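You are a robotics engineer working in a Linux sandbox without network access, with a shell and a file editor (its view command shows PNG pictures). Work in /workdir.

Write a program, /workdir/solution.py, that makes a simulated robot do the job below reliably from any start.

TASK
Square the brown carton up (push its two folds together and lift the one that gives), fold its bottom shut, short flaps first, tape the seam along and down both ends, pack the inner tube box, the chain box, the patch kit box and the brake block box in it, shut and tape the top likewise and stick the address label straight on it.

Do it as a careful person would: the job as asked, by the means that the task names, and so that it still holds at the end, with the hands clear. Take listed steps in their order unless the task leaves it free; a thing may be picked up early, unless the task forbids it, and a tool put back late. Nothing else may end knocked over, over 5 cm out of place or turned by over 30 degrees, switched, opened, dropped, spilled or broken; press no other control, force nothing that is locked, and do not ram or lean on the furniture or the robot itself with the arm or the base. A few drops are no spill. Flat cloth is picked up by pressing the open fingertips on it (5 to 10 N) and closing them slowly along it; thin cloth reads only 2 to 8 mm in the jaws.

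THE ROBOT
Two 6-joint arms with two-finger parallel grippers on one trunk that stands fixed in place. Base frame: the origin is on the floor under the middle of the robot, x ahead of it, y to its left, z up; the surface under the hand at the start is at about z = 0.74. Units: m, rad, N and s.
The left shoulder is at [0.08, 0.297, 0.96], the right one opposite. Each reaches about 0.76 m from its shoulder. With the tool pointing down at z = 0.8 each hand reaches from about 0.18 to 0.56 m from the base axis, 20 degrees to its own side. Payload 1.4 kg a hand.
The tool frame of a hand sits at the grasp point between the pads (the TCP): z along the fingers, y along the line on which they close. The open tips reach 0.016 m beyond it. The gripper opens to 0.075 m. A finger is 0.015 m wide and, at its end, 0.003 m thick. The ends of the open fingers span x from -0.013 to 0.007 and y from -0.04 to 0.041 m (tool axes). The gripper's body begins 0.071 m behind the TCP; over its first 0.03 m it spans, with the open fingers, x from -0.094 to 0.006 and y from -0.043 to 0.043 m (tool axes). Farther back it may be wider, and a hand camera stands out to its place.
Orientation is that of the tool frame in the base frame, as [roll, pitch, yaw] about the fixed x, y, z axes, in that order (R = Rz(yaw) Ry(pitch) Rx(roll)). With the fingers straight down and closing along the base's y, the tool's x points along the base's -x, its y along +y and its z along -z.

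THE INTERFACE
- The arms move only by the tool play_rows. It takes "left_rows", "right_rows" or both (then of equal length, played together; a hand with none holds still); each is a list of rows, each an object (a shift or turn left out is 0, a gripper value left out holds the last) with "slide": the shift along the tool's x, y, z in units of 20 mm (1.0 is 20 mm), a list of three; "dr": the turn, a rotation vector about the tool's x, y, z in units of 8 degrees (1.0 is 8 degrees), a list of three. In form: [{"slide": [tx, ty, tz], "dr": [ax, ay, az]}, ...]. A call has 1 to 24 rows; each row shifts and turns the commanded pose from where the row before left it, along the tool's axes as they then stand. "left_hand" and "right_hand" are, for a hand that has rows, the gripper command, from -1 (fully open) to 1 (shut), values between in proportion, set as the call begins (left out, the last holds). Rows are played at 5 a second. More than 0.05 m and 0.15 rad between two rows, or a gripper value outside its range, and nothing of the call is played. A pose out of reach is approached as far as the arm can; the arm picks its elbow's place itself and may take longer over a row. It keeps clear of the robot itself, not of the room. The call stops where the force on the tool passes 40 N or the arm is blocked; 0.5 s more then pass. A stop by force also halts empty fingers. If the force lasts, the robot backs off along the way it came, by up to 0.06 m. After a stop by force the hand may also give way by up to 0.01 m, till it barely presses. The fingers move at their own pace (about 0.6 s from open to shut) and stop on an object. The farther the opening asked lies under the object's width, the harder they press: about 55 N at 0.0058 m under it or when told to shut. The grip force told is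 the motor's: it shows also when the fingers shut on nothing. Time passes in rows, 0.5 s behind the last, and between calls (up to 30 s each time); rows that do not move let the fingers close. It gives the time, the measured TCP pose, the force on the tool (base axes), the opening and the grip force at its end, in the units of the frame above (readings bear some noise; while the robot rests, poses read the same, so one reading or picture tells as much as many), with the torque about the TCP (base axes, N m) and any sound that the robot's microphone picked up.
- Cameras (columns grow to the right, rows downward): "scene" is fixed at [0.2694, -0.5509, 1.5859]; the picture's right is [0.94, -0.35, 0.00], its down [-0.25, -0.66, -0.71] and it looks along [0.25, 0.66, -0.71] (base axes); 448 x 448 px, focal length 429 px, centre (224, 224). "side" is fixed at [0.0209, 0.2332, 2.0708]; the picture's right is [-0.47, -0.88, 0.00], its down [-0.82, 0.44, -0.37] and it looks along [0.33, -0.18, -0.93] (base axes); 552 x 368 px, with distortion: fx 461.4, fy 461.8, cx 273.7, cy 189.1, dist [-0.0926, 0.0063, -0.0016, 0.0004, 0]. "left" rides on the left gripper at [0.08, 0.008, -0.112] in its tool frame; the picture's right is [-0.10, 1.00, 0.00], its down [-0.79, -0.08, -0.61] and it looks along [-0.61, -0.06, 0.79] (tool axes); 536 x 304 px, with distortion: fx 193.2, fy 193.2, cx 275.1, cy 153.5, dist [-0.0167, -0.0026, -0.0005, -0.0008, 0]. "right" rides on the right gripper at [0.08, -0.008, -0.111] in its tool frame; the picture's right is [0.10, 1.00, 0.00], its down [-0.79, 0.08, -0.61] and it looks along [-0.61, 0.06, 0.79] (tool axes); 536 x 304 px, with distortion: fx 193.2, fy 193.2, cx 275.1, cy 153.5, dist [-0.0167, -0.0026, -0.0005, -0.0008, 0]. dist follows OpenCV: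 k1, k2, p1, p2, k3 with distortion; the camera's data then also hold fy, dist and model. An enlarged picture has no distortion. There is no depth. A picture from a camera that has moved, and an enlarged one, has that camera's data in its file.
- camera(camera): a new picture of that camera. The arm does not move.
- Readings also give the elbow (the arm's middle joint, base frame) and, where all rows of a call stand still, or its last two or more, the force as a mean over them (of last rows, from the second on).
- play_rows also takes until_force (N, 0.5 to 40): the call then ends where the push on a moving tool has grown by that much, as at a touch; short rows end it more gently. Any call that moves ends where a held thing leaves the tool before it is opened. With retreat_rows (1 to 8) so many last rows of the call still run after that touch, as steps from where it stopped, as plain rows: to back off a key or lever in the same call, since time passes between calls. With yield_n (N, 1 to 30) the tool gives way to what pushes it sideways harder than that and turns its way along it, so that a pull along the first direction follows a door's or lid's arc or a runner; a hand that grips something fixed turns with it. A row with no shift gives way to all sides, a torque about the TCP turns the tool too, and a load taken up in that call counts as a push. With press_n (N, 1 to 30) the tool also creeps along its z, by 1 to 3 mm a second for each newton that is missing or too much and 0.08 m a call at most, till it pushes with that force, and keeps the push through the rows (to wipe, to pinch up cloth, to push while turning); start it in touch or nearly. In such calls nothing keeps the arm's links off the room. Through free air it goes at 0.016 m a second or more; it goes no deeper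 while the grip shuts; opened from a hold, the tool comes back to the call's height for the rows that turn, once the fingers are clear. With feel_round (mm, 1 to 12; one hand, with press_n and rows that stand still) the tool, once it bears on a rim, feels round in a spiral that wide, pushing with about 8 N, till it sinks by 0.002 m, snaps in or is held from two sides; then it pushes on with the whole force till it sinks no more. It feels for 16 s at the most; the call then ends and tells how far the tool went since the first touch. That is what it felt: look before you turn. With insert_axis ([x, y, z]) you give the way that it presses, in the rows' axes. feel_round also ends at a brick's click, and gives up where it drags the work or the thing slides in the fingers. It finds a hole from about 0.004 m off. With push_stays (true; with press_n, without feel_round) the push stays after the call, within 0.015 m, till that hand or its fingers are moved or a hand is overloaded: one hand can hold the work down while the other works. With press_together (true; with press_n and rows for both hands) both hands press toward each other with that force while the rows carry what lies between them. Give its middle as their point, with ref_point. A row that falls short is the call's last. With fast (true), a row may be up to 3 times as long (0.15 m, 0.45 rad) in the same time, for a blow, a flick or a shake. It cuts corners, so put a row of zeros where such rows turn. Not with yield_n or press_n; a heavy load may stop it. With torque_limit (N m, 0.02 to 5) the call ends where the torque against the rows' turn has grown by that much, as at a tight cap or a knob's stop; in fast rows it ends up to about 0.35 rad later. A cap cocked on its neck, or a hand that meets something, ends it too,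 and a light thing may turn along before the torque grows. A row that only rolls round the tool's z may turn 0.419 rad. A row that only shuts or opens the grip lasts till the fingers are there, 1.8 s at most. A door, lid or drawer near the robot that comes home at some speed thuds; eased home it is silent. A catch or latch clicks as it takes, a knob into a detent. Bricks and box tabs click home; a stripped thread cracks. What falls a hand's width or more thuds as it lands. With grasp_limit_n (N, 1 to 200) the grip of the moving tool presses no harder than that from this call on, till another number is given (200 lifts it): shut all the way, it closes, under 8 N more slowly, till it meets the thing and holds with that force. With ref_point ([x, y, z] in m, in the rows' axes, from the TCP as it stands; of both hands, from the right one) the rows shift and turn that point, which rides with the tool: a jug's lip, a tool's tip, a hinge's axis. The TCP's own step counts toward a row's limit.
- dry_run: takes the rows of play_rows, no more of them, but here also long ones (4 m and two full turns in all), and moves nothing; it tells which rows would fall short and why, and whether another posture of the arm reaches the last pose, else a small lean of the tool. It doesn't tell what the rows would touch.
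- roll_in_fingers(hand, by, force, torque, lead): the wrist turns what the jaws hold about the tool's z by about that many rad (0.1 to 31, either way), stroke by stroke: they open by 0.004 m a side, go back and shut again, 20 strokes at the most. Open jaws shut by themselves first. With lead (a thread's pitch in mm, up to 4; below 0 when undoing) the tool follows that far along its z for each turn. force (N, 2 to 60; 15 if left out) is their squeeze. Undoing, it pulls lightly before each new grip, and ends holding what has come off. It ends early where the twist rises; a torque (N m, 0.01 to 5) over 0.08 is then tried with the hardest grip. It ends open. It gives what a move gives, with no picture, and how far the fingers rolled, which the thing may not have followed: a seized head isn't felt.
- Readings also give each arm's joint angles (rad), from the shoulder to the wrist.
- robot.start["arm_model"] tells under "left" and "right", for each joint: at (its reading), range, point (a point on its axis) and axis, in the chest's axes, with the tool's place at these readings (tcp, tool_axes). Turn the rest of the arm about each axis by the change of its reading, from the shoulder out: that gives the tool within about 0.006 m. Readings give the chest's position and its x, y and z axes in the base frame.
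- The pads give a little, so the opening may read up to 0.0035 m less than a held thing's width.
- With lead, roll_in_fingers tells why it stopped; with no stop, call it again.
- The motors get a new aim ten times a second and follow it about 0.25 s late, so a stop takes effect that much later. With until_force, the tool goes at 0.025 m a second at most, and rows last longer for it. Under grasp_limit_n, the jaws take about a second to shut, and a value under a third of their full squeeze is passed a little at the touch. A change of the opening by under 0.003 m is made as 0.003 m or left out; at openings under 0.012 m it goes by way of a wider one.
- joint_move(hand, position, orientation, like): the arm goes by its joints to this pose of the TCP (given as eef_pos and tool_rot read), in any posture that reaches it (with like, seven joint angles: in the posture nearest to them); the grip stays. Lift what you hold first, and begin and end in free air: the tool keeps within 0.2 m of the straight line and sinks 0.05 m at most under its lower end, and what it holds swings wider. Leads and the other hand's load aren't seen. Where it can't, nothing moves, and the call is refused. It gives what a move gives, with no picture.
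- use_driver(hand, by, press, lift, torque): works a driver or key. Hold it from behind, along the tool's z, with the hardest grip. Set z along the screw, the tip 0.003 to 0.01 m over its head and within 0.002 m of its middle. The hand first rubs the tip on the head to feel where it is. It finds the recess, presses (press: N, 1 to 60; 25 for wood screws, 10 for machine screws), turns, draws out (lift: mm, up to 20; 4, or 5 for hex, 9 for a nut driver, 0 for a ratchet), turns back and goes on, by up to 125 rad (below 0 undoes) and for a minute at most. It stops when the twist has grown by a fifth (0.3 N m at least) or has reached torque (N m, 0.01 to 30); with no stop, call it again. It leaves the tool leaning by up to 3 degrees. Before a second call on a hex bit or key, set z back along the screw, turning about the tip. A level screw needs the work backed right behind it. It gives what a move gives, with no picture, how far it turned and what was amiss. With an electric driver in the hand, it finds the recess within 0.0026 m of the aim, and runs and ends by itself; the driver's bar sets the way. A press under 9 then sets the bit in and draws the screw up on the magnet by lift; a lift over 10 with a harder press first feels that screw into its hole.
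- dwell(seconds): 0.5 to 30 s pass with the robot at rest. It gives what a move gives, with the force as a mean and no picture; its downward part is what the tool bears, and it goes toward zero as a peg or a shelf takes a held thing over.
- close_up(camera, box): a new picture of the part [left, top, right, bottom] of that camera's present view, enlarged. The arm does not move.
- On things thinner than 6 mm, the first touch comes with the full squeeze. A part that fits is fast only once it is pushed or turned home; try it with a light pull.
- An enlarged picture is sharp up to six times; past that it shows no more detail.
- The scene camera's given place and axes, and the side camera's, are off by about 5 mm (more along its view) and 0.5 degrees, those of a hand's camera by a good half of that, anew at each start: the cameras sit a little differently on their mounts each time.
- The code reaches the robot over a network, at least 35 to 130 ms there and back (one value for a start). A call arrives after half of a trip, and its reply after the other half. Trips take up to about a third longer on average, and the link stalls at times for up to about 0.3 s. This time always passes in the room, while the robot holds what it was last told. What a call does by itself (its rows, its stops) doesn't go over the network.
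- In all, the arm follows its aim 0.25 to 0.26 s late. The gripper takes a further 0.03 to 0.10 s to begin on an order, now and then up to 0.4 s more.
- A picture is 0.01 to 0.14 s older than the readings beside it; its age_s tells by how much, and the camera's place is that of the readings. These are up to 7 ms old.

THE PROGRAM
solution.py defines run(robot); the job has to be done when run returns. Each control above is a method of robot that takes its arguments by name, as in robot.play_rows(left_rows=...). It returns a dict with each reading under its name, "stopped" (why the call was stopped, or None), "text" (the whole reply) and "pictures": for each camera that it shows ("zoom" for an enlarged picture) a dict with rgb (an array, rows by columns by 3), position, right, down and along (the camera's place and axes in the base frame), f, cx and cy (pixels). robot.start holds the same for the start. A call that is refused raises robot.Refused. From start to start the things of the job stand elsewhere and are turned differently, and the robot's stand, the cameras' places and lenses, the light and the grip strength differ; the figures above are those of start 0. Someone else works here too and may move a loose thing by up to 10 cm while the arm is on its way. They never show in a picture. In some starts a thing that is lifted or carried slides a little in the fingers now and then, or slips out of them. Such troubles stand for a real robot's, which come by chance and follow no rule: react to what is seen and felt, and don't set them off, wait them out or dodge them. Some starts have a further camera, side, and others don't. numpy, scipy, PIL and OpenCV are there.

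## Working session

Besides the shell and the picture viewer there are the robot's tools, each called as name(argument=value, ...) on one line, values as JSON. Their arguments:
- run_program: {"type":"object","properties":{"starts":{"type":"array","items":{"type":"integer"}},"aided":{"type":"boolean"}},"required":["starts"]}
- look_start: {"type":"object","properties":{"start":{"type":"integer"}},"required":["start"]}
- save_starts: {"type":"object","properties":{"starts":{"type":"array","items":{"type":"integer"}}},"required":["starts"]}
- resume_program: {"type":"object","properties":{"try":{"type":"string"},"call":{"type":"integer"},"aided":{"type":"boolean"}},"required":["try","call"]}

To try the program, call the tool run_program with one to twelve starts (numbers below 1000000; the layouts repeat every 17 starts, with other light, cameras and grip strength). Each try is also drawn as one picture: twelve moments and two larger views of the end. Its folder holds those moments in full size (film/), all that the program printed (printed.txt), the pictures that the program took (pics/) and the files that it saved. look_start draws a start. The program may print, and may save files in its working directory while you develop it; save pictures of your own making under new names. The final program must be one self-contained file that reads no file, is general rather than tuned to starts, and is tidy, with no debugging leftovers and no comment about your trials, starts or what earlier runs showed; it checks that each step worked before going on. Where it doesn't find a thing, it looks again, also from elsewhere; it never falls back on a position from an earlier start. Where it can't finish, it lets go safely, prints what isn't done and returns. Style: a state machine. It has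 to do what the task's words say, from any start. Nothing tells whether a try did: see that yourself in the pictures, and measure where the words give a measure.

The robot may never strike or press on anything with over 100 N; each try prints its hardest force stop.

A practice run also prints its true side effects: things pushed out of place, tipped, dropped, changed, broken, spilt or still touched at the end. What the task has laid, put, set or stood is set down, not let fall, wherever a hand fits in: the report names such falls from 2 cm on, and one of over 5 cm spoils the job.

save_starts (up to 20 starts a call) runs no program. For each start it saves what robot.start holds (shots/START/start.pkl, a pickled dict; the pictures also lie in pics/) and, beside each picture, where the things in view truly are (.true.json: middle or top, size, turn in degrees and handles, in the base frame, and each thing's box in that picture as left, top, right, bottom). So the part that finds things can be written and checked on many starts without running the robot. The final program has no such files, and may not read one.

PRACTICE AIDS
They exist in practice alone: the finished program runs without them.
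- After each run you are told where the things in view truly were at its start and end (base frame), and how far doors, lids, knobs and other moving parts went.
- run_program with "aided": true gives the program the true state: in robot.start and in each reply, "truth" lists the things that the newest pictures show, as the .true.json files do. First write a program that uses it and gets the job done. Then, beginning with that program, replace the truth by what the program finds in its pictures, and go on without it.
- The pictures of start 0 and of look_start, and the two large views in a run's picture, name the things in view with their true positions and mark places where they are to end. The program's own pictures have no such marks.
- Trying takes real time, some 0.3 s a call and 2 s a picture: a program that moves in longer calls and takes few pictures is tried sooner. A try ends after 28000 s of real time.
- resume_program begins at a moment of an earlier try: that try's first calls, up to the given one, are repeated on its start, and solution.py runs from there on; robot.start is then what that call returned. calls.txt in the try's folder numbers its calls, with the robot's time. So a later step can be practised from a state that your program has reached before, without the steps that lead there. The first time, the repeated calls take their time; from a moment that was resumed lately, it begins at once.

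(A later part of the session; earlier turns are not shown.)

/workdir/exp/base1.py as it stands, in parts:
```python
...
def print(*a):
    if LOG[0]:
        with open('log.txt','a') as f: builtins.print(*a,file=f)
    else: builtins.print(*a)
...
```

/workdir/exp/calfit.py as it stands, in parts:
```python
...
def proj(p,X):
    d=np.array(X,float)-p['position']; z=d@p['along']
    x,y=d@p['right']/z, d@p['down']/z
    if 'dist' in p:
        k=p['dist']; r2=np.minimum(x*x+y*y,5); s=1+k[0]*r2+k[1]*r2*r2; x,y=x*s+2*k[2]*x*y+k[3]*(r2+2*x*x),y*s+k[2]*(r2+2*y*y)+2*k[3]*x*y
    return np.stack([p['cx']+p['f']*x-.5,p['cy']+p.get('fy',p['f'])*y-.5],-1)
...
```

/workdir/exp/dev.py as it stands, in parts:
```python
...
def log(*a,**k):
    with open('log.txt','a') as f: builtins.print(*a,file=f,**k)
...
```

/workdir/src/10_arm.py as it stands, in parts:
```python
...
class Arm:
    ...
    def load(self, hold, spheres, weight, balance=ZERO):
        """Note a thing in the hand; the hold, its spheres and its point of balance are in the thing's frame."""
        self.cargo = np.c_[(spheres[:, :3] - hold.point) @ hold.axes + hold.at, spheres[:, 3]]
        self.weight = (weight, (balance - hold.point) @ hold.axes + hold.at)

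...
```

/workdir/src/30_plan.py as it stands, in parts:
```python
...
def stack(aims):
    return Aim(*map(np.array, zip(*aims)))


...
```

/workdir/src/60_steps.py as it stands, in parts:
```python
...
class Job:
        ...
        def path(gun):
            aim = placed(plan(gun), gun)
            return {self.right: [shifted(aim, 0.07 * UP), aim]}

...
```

```bash
cd /workdir; cat exp/dev.py exp/why.py tools/mock.py tools/res.sh; echo; cat exp/e38.py exp/e39.py exp/e40.py
```

```text
# ---- dev helpers
import pickle, builtins, traceback, time
np.set_printoptions(precision=3, suppress=True, linewidth=170)
def log(*a,**k):
    with open('log.txt','a') as f: builtins.print(*a,file=f,**k)
class Spy:
    def __init__(s,robot,n=0):
        s.r=robot; s.start=robot.start; s.Refused=robot.Refused; s.n=n; s.truth={}; s.now={}; s.see(robot.start)
    def see(s,r):
        if r.get('truth'): s.now={t['name']:t for t in r['truth']}; s.truth.update(s.now)
    def __getattr__(s,name):
        def f(**k):
            s.n+=1
            try: r=getattr(s.r,name)(**k)
            except s.Refused as e: log('   #%d refused'%s.n,e); raise
            s.see(r)
            known=('time_s','left_','right_','chest','left joints','right joints','stops so far','hardest press','stopped')
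            ex=[l for l in r['text'].split('\n') if l and not l.startswith(known) and 'times; it has' not in l and l!='taken']
            if (ex or r['stopped']) and name!='dry_run': log('   #%d'%s.n,r['stopped'],ex)
            return r
        return f
NAMES=('left','back','right','front')
def true_carton(T,C):
    th=C.corner; fl={}
    for n in('left','right'):
        if 'brown carton %s wall'%n in T: th=T['brown carton %s wall'%n]['now']
    if 'brown carton back wall' in T: th=180-T['brown carton back wall']['now']
    for i,n in enumerate(NAMES):
        for e,en in((TOP,'top'),(BOTTOM,'bottom')):
            t=T.get('brown carton %s %s flap'%(n,en))
            if t: fl[i,e]=t['now']
    mk=lambda x:C.changed(x[:3],rotation(x[3:])@C.axes,th,fl)
    def res(x):
        c=mk(x); o=[]
        for i,n in enumerate(NAMES):
            t=T.get('brown carton'+('' if n=='front' else ' %s wall'%n))
            if t: o+=list(c.wall(i).centre-t['centre'])
            for e,en in((TOP,'top'),(BOTTOM,'bottom')):
                t=T.get('brown carton %s %s flap'%(n,en))
                if t: o+=list(c.hinge(i,e)-t['pivot'])
        return np.r_[o,1e-4*x[3:],1e-4*(x[:3]-C.centre)]
    best=None
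    for x0 in(ZERO,vec(0,1.5,0),vec(0,-1.5,0),vec(3,0,0),vec(0,0,3)):
        r=least_squares(res,np.r_[C.centre,x0])
        if best is None or r.cost<best.cost: best=r
        if r.cost<1e-4: break
    return mk(best.x)
def cstr(C): return '%s yaw %.0f/%.0f z %s th %.0f '%(C.centre,bearing(C.axes[:,0]),np.arcsin(C.axes[2,0])/DEG,C.axes[:,2].round(2),C.corner)+' '.join('%s%d=%.0f'%('TB'[e<0],i,a) for (i,e),a in C.flaps.items() if abs(a)>2)
def astr(H,arm):
    m=arm.measured(arm.aim.at)
    return '%s %s err %s dq %s F %s w %.4f'%(arm.name[0],m.point,np.round((m.point-arm.aim.point)*1e3).astype(int),((arm.sent-arm.read)/DEG).round(1),arm.push(arm.aim.at).round(1),H.width(arm))
MOCK=False
class Unp(pickle.Unpickler):
    def find_class(s,m,n):
        return globals()[n] if n in globals() and not m.startswith(('numpy','scipy','builtins','collections')) else super().find_class(m,n)
def plain(o):
    "strip our classes, so that pickle need not import this module"
    t=type(o)
    if t.__name__ in globals() and globals()[t.__name__] is t and t.__module__==plain.__module__:
        return ('#',t.__name__,plain(tuple(o)) if isinstance(o,tuple) else plain(o.__dict__))
    if t is dict: return {k:plain(v) for k,v in o.items()}
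    if t in(list,tuple): return t(plain(v) for v in o)
    return o
def rich(o):
    t=type(o)
    if t is tuple and len(o)==3 and isinstance(o[0],str) and o[0]=='#':
        c=globals()[o[1]]
        if issubclass(c,tuple): return c(*rich(o[2]))
        x=c.__new__(c); x.__dict__.update(rich(o[2]))
        if o[1]=='Hands': x.arms=(x.left,x.right)
        return x
    if t is dict: return {k:rich(v) for k,v in o.items()}
    if t in(list,tuple): return t(rich(v) for v in o)
    return o
def load_state(f): return rich(pickle.load(open(f,'rb')))
class Dev:
    "experiment context"
    def __init__(s,robot,state):
        d=load_state(state) if state else dict(n=0,truth={},cams=robot.start['pictures'],C=(vec(.4,-.12,.746),np.array([[0,0,1.],[1,0,0],[0,1,0]]),2*DEG)); s.robot=Spy(robot,d['n'])
        if 'H' in d: s.__dict__.update(d); s.H.robot=s.robot; s.robot.truth={**d['truth'],**s.robot.truth}
        else:
            s.H=Hands(s.robot); s.cams=d['cams']; c=d.get('C') or (vec(.4,-.12,.8),np.array([[0,0,1.],[1,0,0],[0,1,0]]),1.5); s.C=Carton(c[0],c[1],c[2]/DEG); s.robot.truth={**d['truth'],**s.robot.truth}
            CAL={'right':(vec(-.6,-.1,-.1,-1.2,2.1,-1.2)*DEG,vec(-.002,-.002,0)),'left':(vec(.6,.1,-.2,2.9,-1.3,-1.4)*DEG,vec(.014,.004,0))}
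            for a in s.H.arms:
                a.offset,a.shift=CAL[a.name]; s.H.restart(a); a.sent=a.wanted=a.joints(*d['sent'][a.name]) if 'sent' in d else a.read; a.opening=s.H.width(a)
                if state and 'sent' not in d and not MOCK: s.robot.joint_move(hand=a.name,position=list(robot.start[a.name+'_eef_pos']),orientation=list(robot.start[a.name+'_tool_rot']))
    def save(s):
        r=s.robot; s.H.robot=None; d={k:v for k,v in s.__dict__.items() if k!='robot'}; d.update(n=r.n,truth=r.truth)
        pickle.dump(plain(d),open('state%d.pkl'%r.n,'wb')); s.H.robot=r; log('saved',r.n)
    def tell(s,tag='',*arms):
        s.C=true_carton(s.robot.now,s.C); log('#%d'%s.robot.n,tag,cstr(s.C))
        for a in arms: log('      ',astr(s.H,a))
        for n,t in s.robot.now.items():
            if not any(k in n for k in('carton','box','label','gun','sheet')): log('    ',{k:v for k,v in t.items() if 'box' not in k})
        return s.C
    def zoom(s,c,X,size):
        if c not in s.cams or c in('left','right'): s.cams[c]=s.robot.camera(camera=c)['pictures'][c]
        p=s.cams[c]; d=X-p['position']; z=d@p['along']; u=vec(p['cx']+p['f']*(d@p['right'])/z,p['cy']+p['f']*(d@p['down'])/z); H,W=p['rgb'].shape[:2]
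        half=min(H/2,size/2*p['f']/z); hw=half*W/H; u[0]=np.clip(u[0],hw,W-hw); u[1]=np.clip(u[1],half,H-half)
        return s.robot.close_up(camera=c,box=[int(u[0]-hw),int(u[1]-half),int(u[0]+hw),int(u[1]+half)])['pictures']['zoom']
    def look(s,X=None,size=.45):
        for c in('scene','side'): s.zoom(c,s.C.centre+.04*UP if X is None else X,size)
    def room(s,gun=True):
        I=np.eye(3); T=s.robot.truth
        B=[Block(vec(.7,0,.64),I,vec(.5,1,.1),.003),Block(vec(-.1,0,.45),I,vec(.235,.42,.45),.015),Block(vec(.4,.57,1),I,vec(1,.1,1),.03),Block(vec(.8,-.12,.9),I,vec(.16,.22,.17),.01)]
        for n,t in T.items():
            if n.endswith(' box') or 'feeder' in n or (gun and 'gun' in n): B.append(Block(vec(*t['centre']),turn(UP,t['yaw']),vec(*t['size'])/2,.005))
        return B
def poke(n,t,roll,pit=0):
    "tool leaning t from the wall plane into horizontal direction n; roll 0: camera toward the wall, 180: outward"
    z=n*np.sin(t*DEG)-UP*np.cos(t*DEG); return turn(n,pit)@axes_from(z,n*np.cos(t*DEG)+UP*np.sin(t*DEG))@turn(UP,roll)
def touch(p,n,A,F=0): return Aim(p,A,TIP_CORNERS[np.argmax(n@A@TIP_CORNERS.T)],F*n)
def inflap(C,side,end,arm):
    f=C.flap(side,end); return np.round((arm.measured(arm.aim.at).point-C.hinge(side,end))@f.axes*1e3).astype(int)
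def inwall(C,side,arm):
    f=C.wall(side); m=arm.measured(arm.aim.at); return '%s az %.0f lean %.0f F %.1f'%(np.round((m.point-f.centre)@f.axes*1e3).astype(int),bearing(-f.axes[:,0]@m.axes),np.arccos(-m.axes[:,2]@f.axes[:,0])/DEG,-arm.push()@f.axes[:,0])


_choose=choose; _way_cost=way_cost; WHY=[]
def explain(arm,stages,aims,opening,cost):
    o=[]
    for i,(s,a) in enumerate(zip(stages,aims)):
        q=arm.solve(a); c=arm.command_for(a); sp=arm.spheres(q,opening)
        if joint_slack(c)<.03: o.append('%d:joints%s'%(i,(c/DEG).round().astype(int)))
        tl=arm.spheres(c,opening)[0]-arm.shift; O=s.others
        for k,P,B,o2 in [(b.centre.round(2),sp[0],[b],None) for b in s.blocks]+[('trunk*',tl,TRUNK,None)]+([('arm',sp[0],[],(O.true,O.radii+.01)),('arm*',tl,[],(O.told,O.radii+.015))] if O else []):
            g=clearance(P[:,None],sp[1][:,None],B,o2)
            if g.min()<0: o.append('%d:%s sph%d/%d %.0fmm'%(i,k,g.argmin(),len(g),1e3*g.min()))
    WHY.append('%s %s %.0f of %d: %s'%(__import__('sys')._getframe(2).f_code.co_name,arm.name,cost,len(stages),'; '.join(o[:6])))
def choose(arm,stages,opening=None,rigid=False):
    aims,cost=_choose(arm,stages,opening,rigid)
    if cost>=UNFIT: explain(arm,stages,aims,opening,cost)
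    return aims,cost
def way_cost(arm,aims,blocks,opening=None,others=None):
    cost=_way_cost(arm,aims,blocks,opening,others)
    if cost>=UNFIT and (len(WHY)<3 or MOCK): explain(arm,[Stage(a,blocks,0,others) for a in aims],aims,opening,cost)
    return cost
"runs solution.py against an ideal robot without physics: tools/mock.py state.pkl|start"
import sys,os,pickle,time; sys.path.insert(0,'/workdir')
import solution as S
from solution import *
import __main__
arg=sys.argv[1]
if arg.isdigit(): st=pickle.load(open('/workdir/shots/%s/start.pkl'%arg,'rb'))
else:
    d=load_state(os.path.abspath(arg)); st=d['last'] if 'last' in d else d['H'].reply
os.chdir('/tmp'); open('log.txt','w')
class R:
    class Refused(Exception): pass
    def __init__(s):
        s.start=s.last=dict(st); s.rows=0; s.calls=0
        s.pose={h:(np.array(st[h+'_eef_pos']),Rotation.from_euler('xyz',st[h+'_tool_rot']).as_matrix()) for h in('left','right')}
        if not arg.isdigit():
            if 'sent' in d: s.pose=dict(d['sent'])
            else: s.pose={a.name:a.chain(a.sent)[:2] for a in d['H'].arms}
    def play_rows(s,**k):
        r=dict(s.last); r['stopped']=None; r['text']=''; s.calls+=1; s.rows+=max(len(k.get(h+'_rows',[])) for h in s.pose)
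        for h in s.pose:
            p,A=s.pose[h]
            for w in k.get(h+'_rows',[]):
                assert norm(vec(*w['slide']))*.02<=.05 and norm(vec(*w['dr']))*8*DEG<=.15,w
                p=p+A@vec(*w['slide'])*.02; A=A@rotation(vec(*w['dr'])*8*DEG)
            s.pose[h]=p,A; r[h+'_eef_pos']=p; r[h+'_tool_rot']=Rotation.from_matrix(A).as_euler('xyz')
            if h+'_hand' in k: r[h+'_gripper_width']=(1-k[h+'_hand'])/2*.075
        s.last=r; return r
    def dwell(s,**k): return s.last
    camera=dwell
for n in('look','zoom','save'): setattr(Dev,n,lambda *a,**k:None)
S.log=print; S.MOCK=True
r=R(); t=time.time(); run(r); print('mock ok: %d calls %d rows ~%.0f s, cpu %.1f'%(r.calls,r.rows,r.rows*.2+r.calls*.7,time.time()-t))
#!/bin/bash
cd /workdir; L=$(tools/last.sh); rm -f view/a.png; echo $L; cat $L/log.txt; tail -5 $L/printed.txt; python3 tools/mont.py view/a.png ${1:-3} ${2:-1} $(ls $L/pics/*.png 2>/dev/null | grep -v /000_) 2>/dev/null


def ltell(J,tag):
    t=J.hands.robot.now.get('address label'); log('#%d'%J.hands.robot.n,tag,t and {k:v for k,v in t.items() if 'box' not in k and k!='name'}); log('    ',astr(J.hands,J.left))
def run(robot):
    J,_=make_job(robot,'/workdir/runs/082_start14/state364.pkl'); H=J.hands; L,R=H.arms; W=J.world; E=J.eyes
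    J.stand_back(R)
    lab=W.label; pitch,flip=grid(np.arange(5,31,5),(-1,1)); z=turn(LEFT,pitch)@AHEAD
    holds=Aim(vec(-.057+.02,0,0),axes_from(z,np.outer(flip,LEFT)),TIP)
    lid=W.carton.lid(); goal=Block(lid.centre+.04*lid.axes[:,1]+.02*UP,lid.axes@turn(UP,180)@turn(LEFT,15),LABEL_HALF)
    B=[TABLE_TOP]+TRUNK+W.walls+[W.sign]+W.carton.blocks()
    way,c=choose(L,[Stage(placed(shifted(holds,-.04*AHEAD),lab),B,.05*pitch),Stage(placed(holds,lab),B),Stage(placed(holds,goal),B)],.02,True); log(c,way[1].axes,[(L.solve(a)/DEG).round() for a in way])
    H.travel(L,way[0],W.everything(),.025); H.settle(L); E.zoom('left',lab.centre-.04*AHEAD,.1); ltell(J,'before')
    H.move({L:way[1]},step=.008); H.settle(L); H.robot.camera(camera='left'); log(H.grip(L,0)); H.robot.camera(camera='left'); ltell(J,'grip')
    save_job(J,'x')
    for d in((-.01,0,.005),(-.03,0,.015),(-.06,0,.03),(-.1,0,.05)):
        H.move({L:shifted(way[1],vec(*d))},step=.006); ltell(J,d); E.zoom('scene',lab.centre+vec(*d),.2)
    H.robot.camera(camera='left'); save_job(J,'x')

def ltell(J,tag):
    t=J.hands.robot.now.get('address label'); lid=J.world.carton.lid(); log('#%d'%J.hands.robot.n,tag,t and ((t['centre']-lid.centre)@lid.axes,t['yaw'],t['tilt'],t['foot_top_z']))
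    for a in J.hands.arms: log('    ',astr(J.hands,a))
    J.eyes.zoom('scene',lid.centre,.25)
def run(robot):
    J,_=make_job(robot,'/workdir/runs/084_start14/state386.pkl'); H=J.hands; L,R=H.arms; W=J.world; E=J.eyes
    lid=W.carton.lid(); goal=Block(lid.centre+.04*lid.axes[:,1],lid.axes@turn(UP,180),LABEL_HALF)
    def A(x,h,p): return placed(Aim(vec(x,0,h),axes_from(turn(LEFT,p)@AHEAD,-LEFT),TIP),goal)
    H.travel(L,A(-.01,.08,25),W.everything()); H.settle(L); ltell(J,'over')
    H.move({L:[A(-.01,.055,25),A(-.025,.035,28)]},step=.005); ltell(J,'touch')
    H.move({L:[A(-.033,.018,30),A(-.035,.006,33)]},step=.005); ltell(J,'laid'); save_job(J,'x')
    sp=H.spheres_of_other(R); B=W.around()
    way,c=choose(R,[Stage(touch_aims(goal.centre+x*goal.axes[:,0]+h*UP,-UP,STEEP,f),B,2*(1+STEEP[:,2,2]),o) for x,h,f,o in((.035,.03,0,sp),(.035,0,0,sp),(.035,0,6,sp),(0,0,5,None),(-.045,0,5,None),(-.045,0,0,None),(-.045,.06,0,None))],0,True); log(c)
    H.travel(R,way[0],W.everything(),0); H.settle(R); H.move({R:way[1:3]},step=.006); ltell(J,'pressed'); save_job(J,'x')
    H.move({L:A(-.035,.01,33)},grip={L:.008},rest=2); ltell(J,'open')
    H.move({L:A(-.07,.02,33)},step=.006); ltell(J,'back')
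    H.move({L:A(-.16,.06,33)}); ltell(J,'away')
    H.move({R:way[3:]},step=.006); J.stand_back(R); ltell(J,'wiped'); H.robot.camera(camera='left')

def ltell(J,tag):
    t=J.hands.robot.now.get('address label'); lid=J.eyes.find_carton().lid(); log('#%d'%J.hands.robot.n,tag,t and ((t['centre']-lid.centre)@lid.axes,t['yaw'],t['tilt'],t['foot_top_z']))
    for a in J.hands.arms[:1]: log('    ',astr(J.hands,a))
    J.eyes.zoom('scene',vec(.366,-.08,.845),.2)
def run(robot):
    J,_=make_job(robot,'/workdir/runs/084_start14/state386.pkl'); H=J.hands; L,R=H.arms; W=J.world; E=J.eyes
    H.robot.joint_move(hand='left',position=list(robot.start['left_eef_pos']),orientation=list(robot.start['left_tool_rot'])); H.note(robot.start)
    for a in H.arms: H.restart(a)
    goal=Block(vec(.366,-.08,.845),turn(UP,-89),LABEL_HALF)
    def A(x,h,p): return placed(Aim(vec(x,.02,h),axes_from(turn(LEFT,p)@AHEAD,-LEFT),TIP),goal)
    H.move({L:A(-.09,-.02,5)},grip={L:0}); H.settle(L); H.move({L:A(-.043,-.015,5)},step=.01); ltell(J,'under')
    for h in(0,.01,.02): H.move({L:A(-.043,h,5)},step=.005); ltell(J,h)
```

```bash
cd /workdir; ls runs | tail -30; ls shots/0 shots/0/pics; cat shots/0/pics/*scene*.true.json | head -80; cat exp/calfit.py
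```

```text
057_start14
058_start14
059_start14
060_start14
061_start14
062_start14
063_start14
064_start14
065_start14
066_start14
067_start14
068_start14
069_start14
070_start14
071_start14
072_start14
073_start14
074_start14
075_start14
076_start14
077_start14
078_start14
079_start14
080_start14
081_start14
082_start14
083_start14
084_start14
085_start14
086_start14
shots/0:
pics
start.pkl

shots/0/pics:
000_left.json
000_left.png
000_left.true.json
000_right.json
000_right.png
000_right.true.json
000_scene.json
000_scene.png
000_scene.true.json
000_side.json
000_side.png
000_side.true.json
{"time_s": 0.0, "things": [{"name": "brown carton", "centre": [0.45, 0.01, 0.742], "size": [0.22, 0.101, 0.004], "yaw": -90.0, "tilt": 0, "foot_top_z": [0.74, 0.743]}, {"name": "inner tube box", "centre": [0.333, 0.246, 0.761], "size": [0.11, 0.052, 0.042], "yaw": 156.0, "tilt": 0, "foot_top_z": [0.74, 0.782], "box": [118, 226, 165, 253]}, {"name": "brown carton inside", "top": [0.405, 0.01, 0.823], "size": [0.208, 0.148], "yaw": -90.0}, {"name": "chain box", "centre": [0.392, 0.388, 0.755], "size": [0.088, 0.054, 0.03], "yaw": 113.0, "tilt": 0, "foot_top_z": [0.74, 0.77], "box": [135, 187, 168, 218]}, {"name": "patch kit box", "centre": [0.627, 0.092, 0.752], "size": [0.068, 0.04, 0.024], "yaw": 46.0, "tilt": 0, "foot_top_z": [0.74, 0.764], "box": [256, 239, 279, 267]}, {"name": "brake block box", "centre": [0.491, 0.398, 0.755], "size": [0.06, 0.042, 0.03], "yaw": 154.0, "tilt": 0, "foot_top_z": [0.74, 0.77], "box": [172, 184, 194, 201]}, {"name": "address label", "centre": [0.625, 0.24, 0.815], "size": [0.076, 0.114, 0.0], "yaw": -90.0, "tilt": 0, "foot_top_z": [0.814, 0.816], "box": [221, 186, 271, 214]}, {"name": "red tape gun", "centre": [0.498, -0.383, 0.769], "size": [0.307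, 0.125, 0.058], "yaw": 5.0, "tilt": 0, "foot_top_z": [0.74, 0.798], "handles": [[0.407, -0.408, 0.769]], "box": [298, 406, 409, 448]}, {"name": "brown carton right bottom flap", "centre": [0.362, -0.18, 0.745], "handles": [[0.33, -0.154, 0.744]], "moves": "turns", "axis": [0.0, 1.0, -0.03], "pivot": [0.403, -0.18, 0.745], "now": -0.0, "shut_open": [90.0, 0.0]}, {"name": "brown carton left bottom flap", "centre": [0.363, 0.04, 0.748], "handles": [[0.33, 0.014, 0.749]], "moves": "turns", "axis": [0.0, -1.0, 0.03], "pivot": [0.403, 0.04, 0.748], "now": 0.0, "shut_open": [90.0, 0.0], "box": [151, 272, 202, 331]}, {"name": "brown carton back bottom flap", "centre": [0.359, -0.15, 0.751], "handles": [[0.326, -0.186, 0.751]], "moves": "turns", "axis": [0.0, -1.0, 0.0], "pivot": [0.399, -0.15, 0.751], "now": 0.0, "shut_open": [90.0, 0.0], "box": [166, 322, 210, 345]}, {"name": "brown carton front bottom flap", "centre": [0.359, 0.01, 0.742], "handles": [[0.326, 0.046, 0.742]], "moves": "turns", "axis": [0.0, 1.0, 0.0], "pivot": [0.399, 0.01, 0.742], "now": 0.0, "shut_open": [90.0, 0.0], "box": [150, 281, 200, 342]}, {"name": "brown carton left wall", "centre": [0.45, 0.04, 0.748], "moves": "turns", "axis": [-1.0, 0.0, 0.0], "pivot": [0.45, -0.04, 0.749], "now": 2.0, "shut_open": [90.0, 0.0], "box": [182, 260, 240, 321]}, {"name": "brown carton back wall", "centre": [0.45, -0.15, 0.751], "moves": "turns", "axis": [-1.0, 0.0, 0.0], "pivot": [0.45, -0.26, 0.749], "now": 178.0, "shut_open": [90.0, 0.0], "box": [200, 308, 278, 384]}, {"name": "brown carton left top flap", "centre": [0.537, 0.04, 0.748], "handles": [[0.57, 0.04, 0.748]], "moves": "turns", "axis": [0.0, 1.0, -0.03], "pivot": [0.497, 0.04, 0.748], "now": 0.0, "shut_open": [90.0, 0.0], "box": [217, 253, 272, 308]}, {"name":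 "brown carton back top flap", "centre": [0.541, -0.15, 0.751], "handles": [[0.574, -0.15, 0.751]], "moves": "turns", "axis": [0.0, 1.0, 0.0], "pivot": [0.501, -0.15, 0.751], "now": 0.0, "shut_open": [90.0, 0.0], "box": [243, 299, 320, 384]}]}import sys; sys.path.insert(0,'/workdir/exp')
from base0 import *
import cv2
from scipy.optimize import least_squares
from scipy.ndimage import map_coordinates, gaussian_filter
def segs(g):
    a,bb,c,d,e=g  # long flap tip, short flap tip, long inset, short inset
    zt=0.7526; zl=lambda x: 0.747+(x+.11)/.16*0.0056
    P=lambda x,y,z=None:[x,y,zl(x) if z is None else z]
    # ccw seen from above, inside on left
    S=[(P(-.11+d,-bb),P(.05-d,-bb)),(P(.05+c,-a,zt),P(.27-c,-a,zt)),(P(.27-c,-a,zt),P(.27-c,-.052,zt)),(P(.27+e,-.05,zt),P(.27+e,.05,zt)),(P(.27-c,.052,zt),P(.27-c,a,zt)),
       (P(.27-c,a,zt),P(.05+c,a,zt)),(P(.05-d,bb),P(-.11+d,bb)),(P(-.11+d,bb),P(-.11+d,.05)),(P(-.11-e,.046),P(-.11-e,-.046)),(P(-.11+d,-.05),P(-.11+d,-bb)),
       (P(.05-d,-bb),P(.05-d,-.05)),(P(.05+c,-.052,zt),P(.05+c,-a,zt)),(P(.05-d,.05),P(.05-d,bb)),(P(.05+c,a,zt),P(.05+c,.052,zt))]
    X=[];T=[]
    for (p,q),n in zip(S,[14,20,8,8,8,20,14,8,8,8,6,6,6,6]):
        p,q=V(*p),V(*q)
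        for t in np.linspace(.08,.92,n): X.append(p+(q-p)*t); T.append(unit(q-p))
    return np.array(X),np.array(T)
def moved(p,x):
    R=rv(x[3:]); q=dict(p); q['position']=p['position']+x[:3]
    for k in('right','down','along'): q[k]=R@p[k]
    return q
def proj(p,X):
    d=np.array(X,float)-p['position']; z=d@p['along']
    x,y=d@p['right']/z, d@p['down']/z
    if 'dist' in p:
        k=p['dist']; r2=np.minimum(x*x+y*y,5); s=1+k[0]*r2+k[1]*r2*r2; x,y=x*s+2*k[2]*x*y+k[3]*(r2+2*x*x),y*s+k[2]*(r2+2*y*y)+2*k[3]*x*y
    return np.stack([p['cx']+p['f']*x-.5,p['cy']+p.get('fy',p['f'])*y-.5],-1)
G0=[.1302,.1265,.002,.002,0.]
def fit(p,O,mask,sig=(.015,.07)):
    X,T=segs(G0); Rc=Rz(-90*D); X=X@Rc.T+O; T=T@Rc.T; N3=np.cross(T,[0,0,1])
    im=p['rgb'].astype(float); ch=gaussian_filter(im[...,0]-im[...,2],1.); lum=gaussian_filter(im[...,:2].mean(2),.5)
    x=np.zeros(6); H,W=ch.shape
    for rad in (30,16,8,4,3,2,2):
        q=moved(p,x); u=proj(q,X); t=proj(q,X+1e-3*T)-u; t/=np.linalg.norm(t,axis=1)[:,None]; n=np.c_[t[:,1],-t[:,0]]
        n*=np.sign(((proj(q,X+1e-3*N3)-u)*n).sum(1))[:,None]
        s=np.arange(-rad,rad+.01,.25 if rad>3 else .1); f=ch if rad>3 else lum
        def smp(f,o): U=u[:,None]+(s+o)[None,:,None]*n[:,None]; return map_coordinates(f,[U[...,1],U[...,0]],order=1,cval=np.nan)
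        g=smp(f,-1)-smp(f,1); g[~(smp(mask,0)<.01)]=0; g=np.nan_to_num(g)
        i=g.argmax(1); ok=(g.max(1)>6)&(i>0)&(i<len(s)-1)
        if rad>4: ok[-24:]=False
        tg=u+s[i][:,None]*n
        def res(x): return np.r_[((proj(moved(p,x),X[ok])-tg[ok])*n[ok]).sum(1)/(rad/8),x[:3]/sig[0],x[3:]/sig[1]]
        r=least_squares(res,x,loss='cauchy',x_scale=.01); x=r.x
    e=r.fun[:-6]*rad/8
    return x,ok,tg,n,np.median(np.abs(e))
if __name__=='__main__':
  for st in (3,8,14):
    data,z,truth,am=pickle.load(open(f'runs/005_start{st}/cal.pkl','rb'))
    O=V(*truth['brown carton']['centre'][:2],0); obs=[]
    for p in z:
        x,ok,tg,n,e=fit(p,O,np.zeros(p['rgb'].shape[:2]),(.006,.01)); print(st,'fixed',(x[:3]*1e3).round(1),(x[3:]/D).round(2),ok.sum(),round(e,2))
    for h in('right','left'):
        ds=[d for d in data if d[0]==h]
        m=(np.percentile(np.array([d[1]['rgb'][...,0] for d in ds]),85,axis=0)<105).astype(np.uint8); m[:100]=0; m=cv2.dilate(m,np.ones((9,9),np.uint8)).astype(float)
        for k,(_,p,r,c) in enumerate(ds):
            x,ok,tg,n,e=fit(p,O,m); P=V(*r[h+'_eef_pos']); R=Rot.from_euler('xyz',r[h+'_tool_rot']).as_matrix()
            dp=x[:3]+(rv(x[3:])-np.eye(3))@(P-p['position'])
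            if k%3==0: print(st,h[0],np.round(r[h+'_joint angles'],1)[[0,1,3,4,5,6]],'dTCP',(dp*1e3).round(1),'rot',(x[3:]/D).round(1),'tool',(R.T@x[3:]/D).round(1),ok.sum(),round(e,2))
            obs.append((h,{a:b for a,b in p.items() if a!='rgb'},r,c,x,ok,tg,n,e))
    pickle.dump((obs,O),open(f'/tmp/obs{st}.pkl','wb'))
```

```bash
cd /workdir; cat tools/mont.py; python3 tools/mont.py view/a.png 4 0.8 $(for s in 0 1 2 3 5 7 10 13; do echo shots/$s/pics/000_scene.png; done)
```

```text
import sys
from PIL import Image, ImageDraw
# usage: mont.py out cols scale files...
out=sys.argv[1]; cols=int(sys.argv[2]); sc=float(sys.argv[3]); fs=sys.argv[4:]
ims=[Image.open(f).convert('RGB') for f in fs]
ims=[i.resize((int(i.size[0]*sc),int(i.size[1]*sc)),Image.LANCZOS) for i in ims]
w=max(i.size[0] for i in ims);h=max(i.size[1] for i in ims)
rows=(len(ims)+cols-1)//cols
M=Image.new('RGB',(w*cols,h*rows))
d=ImageDraw.Draw(M)
for j,i in enumerate(ims):
    M.paste(i,((j%cols)*w,(j//cols)*h)); d.text(((j%cols)*w+2,(j//cols)*h+2),fs[j].split('/')[-1],fill=(255,255,0))
M.save(out)
```

View /workdir/view/a.png

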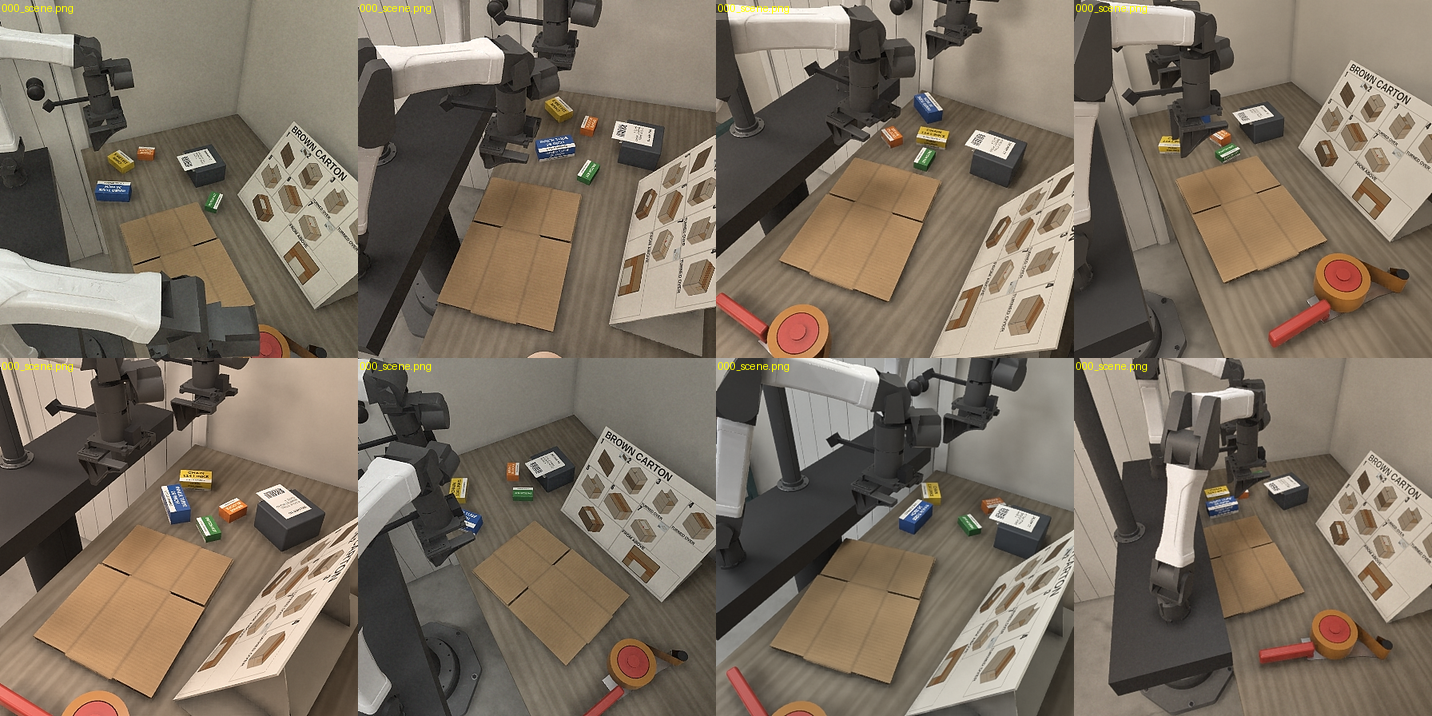

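```bash
cd /workdir; ls runs/073_start14/ runs/073_start14/film runs/082_start14/pics runs/081_start14/pics; python3 tools/mont.py view/a.png 4 0.7 $(for s in 0 1 5 13; do echo shots/$s/pics/000_left.png shots/$s/pics/000_right.png; done); python3 - <<EOF
import pickle
for s in range(17):
    d=pickle.load(open(f'/workdir/shots/{s}/start.pkl','rb'))
    print(s,[ (k,v['rgb'].shape[:2],round(v['f'])) for k,v in d['pictures'].items()], [round(x,2) for x in d['pictures']['scene']['position']],[round(x,2) for x in d['pictures']['scene']['along']], [round(x,2) for x in d['left_eef_pos']],[round(x,2) for x in d['right_eef_pos']])
print({k:v for k,v in d['pictures']['left'].items() if k!='rgb'})
EOF
```

```text
runs/073_start14/:
calls.txt
film
film.png
log.txt
pics
printed.txt
solution.py
state11.pkl
state37.pkl
state46.pkl
state57.pkl
state85.pkl
state89.pkl

runs/073_start14/film:
00_0s.png
01_16s.png
02_34s.png
03_45s.png
04_63s.png
05_89s.png
06_109s.png
07_135s.png
08_159s.png
09_180s.png
10_214s.png
11_243s.png

runs/081_start14/pics:
326_zoom.json
326_zoom.png
327_zoom.json
327_zoom.png

runs/082_start14/pics:
406_left.json
406_left.png
407_zoom.json
407_zoom.png
0 [('scene', (448, 448), 429), ('right', (304, 536), 193), ('left', (304, 536), 193), ('side', (368, 552), 461)] [np.float64(0.27), np.float64(-0.55), np.float64(1.59)] [np.float64(0.25), np.float64(0.66), np.float64(-0.71)] [0.31, 0.25, 0.99] [0.3, -0.4, 0.96]
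1 [('scene', (448, 448), 448), ('right', (304, 536), 193), ('left', (304, 536), 193), ('side', (368, 552), 461)] [np.float64(0.49), np.float64(-0.53), np.float64(1.54)] [np.float64(-0.15), np.float64(0.62), np.float64(-0.77)] [0.32, 0.23, 1.01] [0.27, -0.0, 0.96]
2 [('scene', (448, 448), 466), ('right', (304, 536), 193), ('left', (304, 536), 193), ('side', (368, 552), 406)] [np.float64(0.71), np.float64(-0.47), np.float64(1.46)] [np.float64(-0.38), np.float64(0.59), np.float64(-0.71)] [0.29, 0.42, 0.99] [0.27, 0.05, 0.96]
3 [('scene', (448, 448), 435), ('right', (304, 536), 193), ('left', (304, 536), 193), ('side', (368, 552), 455)] [np.float64(0.2), np.float64(-0.75), np.float64(1.4)] [np.float64(0.32), np.float64(0.68), np.float64(-0.65)] [0.35, 0.18, 0.96] [0.32, -0.1, 0.96]
4 [('scene', (448, 448), 397), ('right', (304, 536), 193), ('left', (304, 536), 193), ('side', (368, 552), 434)] [np.float64(0.69), np.float64(-0.5), np.float64(1.57)] [np.float64(-0.3), np.float64(0.54), np.float64(-0.79)] [0.33, 0.22, 1.01] [0.27, -0.06, 0.98]
5 [('scene', (448, 448), 516), ('right', (304, 536), 193), ('left', (304, 536), 193), ('side', (368, 552), 424)] [np.float64(0.76), np.float64(-0.57), np.float64(1.44)] [np.float64(-0.37), np.float64(0.63), np.float64(-0.68)] [0.34, 0.21, 0.98] [0.27, -0.03, 0.96]
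6 [('scene', (448, 448), 502), ('right', (304, 536), 193), ('left', (304, 536), 193), ('side', (368, 552), 461)] [np.float64(0.52), np.float64(-0.68), np.float64(1.37)] [np.float64(-0.14), np.float64(0.76), np.float64(-0.64)] [0.33, 0.22, 0.96] [0.27, -0.03, 0.96]
7 [('scene', (448, 448), 408), ('right', (304, 536), 193), ('left', (304, 536), 193), ('side', (368, 552), 461)] [np.float64(0.3), np.float64(-0.49), np.float64(1.6)] [np.float64(0.26), np.float64(0.49), np.float64(-0.83)] [0.29, 0.17, 0.99] [0.27, -0.06, 0.99]
8 [('scene', (448, 448), 523), ('right', (304, 536), 193), ('left', (304, 536), 193), ('side', (368, 552), 461)] [np.float64(0.17), np.float64(-0.62), np.float64(1.51)] [np.float64(0.35), np.float64(0.56), np.float64(-0.75)] [0.35, 0.19, 0.96] [0.26, -0.08, 1.02]
9 [('scene', (448, 448), 468), ('right', (304, 536), 193), ('left', (304, 536), 193), ('side', (368, 552), 461)] [np.float64(0.31), np.float64(-0.65), np.float64(1.51)] [np.float64(0.15), np.float64(0.6), np.float64(-0.78)] [0.31, 0.12, 0.96] [0.32, -0.11, 0.96]
10 [('scene', (448, 448), 468), ('right', (304, 536), 193), ('left', (304, 536), 193), ('side', (368, 552), 454)] [np.float64(0.69), np.float64(-0.61), np.float64(1.42)] [np.float64(-0.41), np.float64(0.64), np.float64(-0.65)] [0.32, 0.23, 1.01] [0.27, -0.05, 0.96]
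11 [('scene', (448, 448), 410), ('right', (304, 536), 193), ('left', (304, 536), 193), ('side', (368, 552), 345)] [np.float64(0.32), np.float64(-0.79), np.float64(1.38)] [np.float64(0.18), np.float64(0.79), np.float64(-0.58)] [0.3, 0.14, 0.99] [0.31, -0.13, 1.0]
12 [('scene', (448, 448), 547), ('right', (304, 536), 193), ('left', (304, 536), 193), ('side', (368, 552), 397)] [np.float64(0.62), np.float64(-0.37), np.float64(1.6)] [np.float64(-0.24), np.float64(0.39), np.float64(-0.89)] [0.33, 0.31, 0.96] [0.27, -0.02, 0.96]
13 [('scene', (448, 448), 385), ('right', (304, 536), 193), ('left', (304, 536), 193), ('side', (368, 552), 446)] [np.float64(0.13), np.float64(-0.74), np.float64(1.47)] [np.float64(0.19), np.float64(0.7), np.float64(-0.69)] [0.3, 0.26, 0.96] [0.27, 0.01, 0.96]
14 [('scene', (448, 448), 450), ('right', (304, 536), 193), ('left', (304, 536), 193), ('side', (368, 552), 351)] [np.float64(0.29), np.float64(-0.67), np.float64(1.49)] [np.float64(0.17), np.float64(0.69), np.float64(-0.7)] [0.29, 0.17, 1.02] [0.27, -0.06, 0.99]
15 [('scene', (448, 448), 417), ('right', (304, 536), 193), ('left', (304, 536), 193), ('side', (368, 552), 461)] [np.float64(0.4), np.float64(-0.75), np.float64(1.44)] [np.float64(0.14), np.float64(0.75), np.float64(-0.65)] [0.31, 0.14, 0.96] [0.26, -0.09, 1.0]
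16 [('scene', (448, 448), 448), ('right', (304, 536), 193), ('left', (304, 536), 193), ('side', (368, 552), 328)] [np.float64(0.09), np.float64(-0.65), np.float64(1.36)] [np.float64(0.47), np.float64(0.67), np.float64(-0.57)] [0.28, 0.18, 1.01] [0.27, -0.03, 0.96]
{'position': array([0.2028, 0.1897, 1.1208]), 'right': array([ 0.1081,  0.9942, -0.0041]), 'down': array([ 0.7827, -0.0826,  0.6168]), 'along': array([ 0.6128, -0.0699, -0.787 ]), 'f': 193.2, 'cx': 275.1, 'cy': 153.5, 'fy': 193.2, 'dist': array([-0.0167, -0.0026, -0.0005, -0.0008,  0.    ]), 'model': 'radial', 'age_s': 0.016}
```

View /workdir/view/a.png

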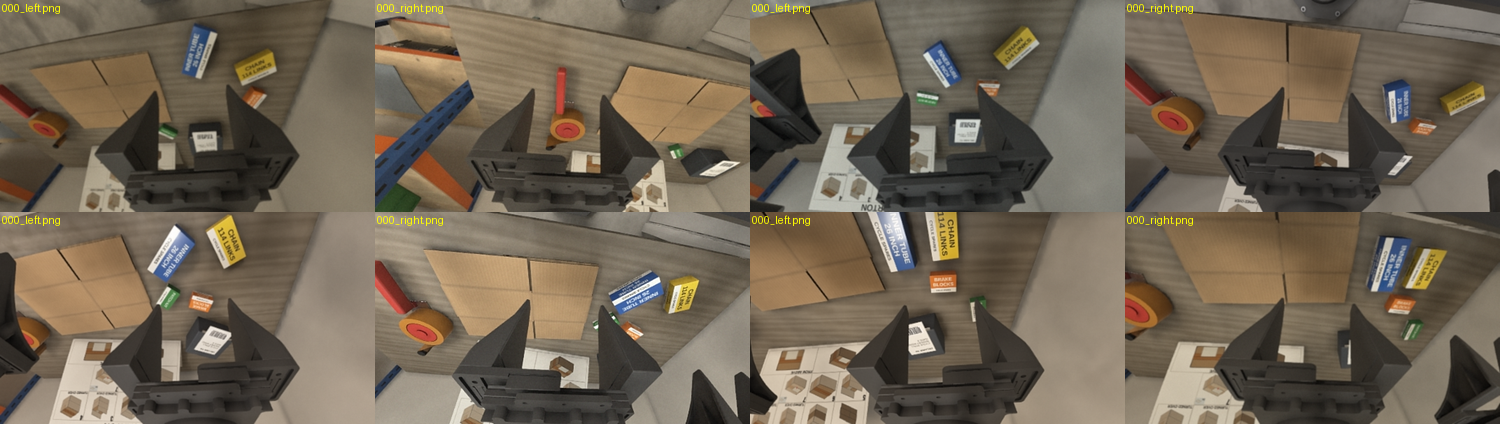

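```bash
cd /workdir; export OMP_NUM_THREADS=1; python3 - <<'EOF'
import pickle,numpy as np,json,sys
sys.path.insert(0,'exp')
from calfit import proj
np.set_printoptions(precision=2,suppress=True,linewidth=170)
def ch(rgb): l=np.log(rgb+3.); return np.stack([l[...,0]-l[...,2],l[...,1]-(l[...,0]+l[...,2])/2,l.mean(-1)],-1)
def samp(p,X):
    u=np.round(proj(p,X)).astype(int); H,W=p['rgb'].shape[:2]; ok=(u[:,0]>=0)&(u[:,0]<W)&(u[:,1]>=0)&(u[:,1]<H)&((X-p['position'])@p['along']>.05)
    if 'dist' in p: ok&=(u[:,1]<120)|(u[:,0]<120)|(u[:,0]>440)
    c=ch(p['rgb'][u[ok,1],u[ok,0]].astype(float)); return np.median(c,0) if len(c)>10 else np.full(3,np.nan)
g=lambda a,b:np.stack(np.meshgrid(a,b,[.745]),-1).reshape(-1,3)
for st in (3,14):
    data,z,truth,am=pickle.load(open(f'runs/005_start{st}/cal.pkl','rb'))
    O=np.array(truth['brown carton']['centre'])*[1,1,0]
    for h,p,r,c in data[::4]:
        print(st,h[0],'grip',ch(p['rgb'][260:290,230:330].mean((0,1))),'card',samp(p,O+g(np.linspace(-.1,.1,20),np.linspace(-.24,.09,30))),'table',samp(p,O+g(np.linspace(-.18,-.15,6),np.linspace(-.3,.2,60))),'all',ch(p['rgb'].mean((0,1))))
EOF
```

```text
3 r grip [0.19 0.02 3.93] card [0.59 0.06 4.79] table [0.3  0.04 4.75] all [0.36 0.04 4.66]
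3 r grip [0.12 0.01 4.16] card [0.57 0.06 4.98] table [0.21 0.03 4.98] all [0.29 0.03 4.94]
3 r grip [0.17 0.02 3.98] card [0.57 0.06 4.87] table [0.32 0.04 4.64] all [0.3  0.03 4.77]
3 r grip [0.16 0.01 4.11] card [0.58 0.06 4.86] table [0.18 0.02 4.63] all [0.28 0.03 4.72]
3 r grip [0.16 0.02 4.06] card [0.57 0.06 4.86] table [0.3  0.04 4.76] all [0.29 0.03 4.81]
3 r grip [0.13 0.01 4.18] card [0.57 0.06 4.92] table [0.2  0.02 4.97] all [0.3  0.03 4.82]
3 r grip [0.2  0.02 3.8 ] card [0.58 0.06 4.83] table [0.32 0.03 4.66] all [0.3  0.03 4.8 ]
3 r grip [0.15 0.02 4.12] card [0.57 0.06 4.94] table [0.33 0.04 4.76] all [0.37 0.04 4.78]
3 l grip [0.16 0.01 3.95] card [0.57 0.05 4.83] table [0.27 0.02 4.83] all [0.37 0.03 4.61]
3 l grip [0.14 0.01 4.13] card [0.56 0.05 4.93] table [nan nan nan] all [0.36 0.03 4.77]
3 l grip [0.12 0.01 4.12] card [0.57 0.05 4.86] table [0.28 0.02 4.72] all [0.28 0.03 4.73]
3 l grip [0.14 0.01 4.18] card [0.57 0.05 4.86] table [0.29 0.03 4.77] all [0.3  0.03 4.74]
3 l grip [0.13 0.01 4.27] card [0.56 0.05 4.91] table [0.27 0.03 4.83] all [0.27 0.02 4.81]
3 l grip [0.16 0.01 3.99] card [0.57 0.05 4.83] table [0.28 0.03 4.71] all [0.35 0.03 4.65]
3 l grip [0.15 0.01 4.14] card [0.57 0.05 4.89] table [nan nan nan] all [0.34 0.03 4.69]
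14 r grip [ 0.1  -0.01  4.01] card [0.52 0.04 4.82] table [0.23 0.01 4.73] all [0.28 0.01 4.65]
14 r grip [ 0.11 -0.01  3.91] card [0.53 0.04 4.65] table [nan nan nan] all [0.31 0.01 4.5 ]
14 r grip [ 0.08 -0.01  4.14] card [0.52 0.04 4.78] table [0.24 0.01 4.64] all [0.25 0.01 4.72]
14 r grip [ 0.1  -0.01  3.97] card [0.52 0.04 4.69] table [nan nan nan] all [0.32 0.01 4.57]
14 r grip [ 0.1  -0.01  3.97] card [0.53 0.04 4.65] table [0.24 0.01 4.44] all [0.26 0.   4.52]
14 r grip [ 0.1  -0.01  3.91] card [0.52 0.04 4.7 ] table [0.27 0.02 4.41] all [ 0.29 -0.    4.54]
14 r grip [ 0.14 -0.02  3.81] card [0.51 0.04 4.71] table [0.27 0.02 4.51] all [0.22 0.01 4.61]
14 r grip [ 0.09 -0.01  4.03] card [0.52 0.04 4.72] table [0.28 0.02 4.28] all [0.21 0.   4.54]
14 l grip [0.04 0.01 3.62] card [0.46 0.05 4.68] table [0.14 0.02 4.56] all [0.16 0.01 4.53]
14 l grip [0.03 0.01 3.57] card [0.47 0.05 4.63] table [0.16 0.02 4.5 ] all [0.2  0.02 4.41]
14 l grip [0.01 0.   3.88] card [0.47 0.05 4.64] table [nan nan nan] all [0.2  0.01 4.48]
14 l grip [ 0.01 -0.    3.82] card [0.46 0.05 4.62] table [0.15 0.02 4.39] all [0.18 0.02 4.49]
14 l grip [ 0.   -0.    3.87] card [0.47 0.05 4.57] table [0.15 0.02 4.33] all [0.14 0.02 4.42]
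14 l grip [ 0.01 -0.    3.78] card [0.47 0.05 4.57] table [0.16 0.02 4.35] all [0.17 0.02 4.46]
14 l grip [0.05 0.01 3.48] card [0.45 0.05 4.65] table [0.14 0.01 4.53] all [0.13 0.02 4.54]
```

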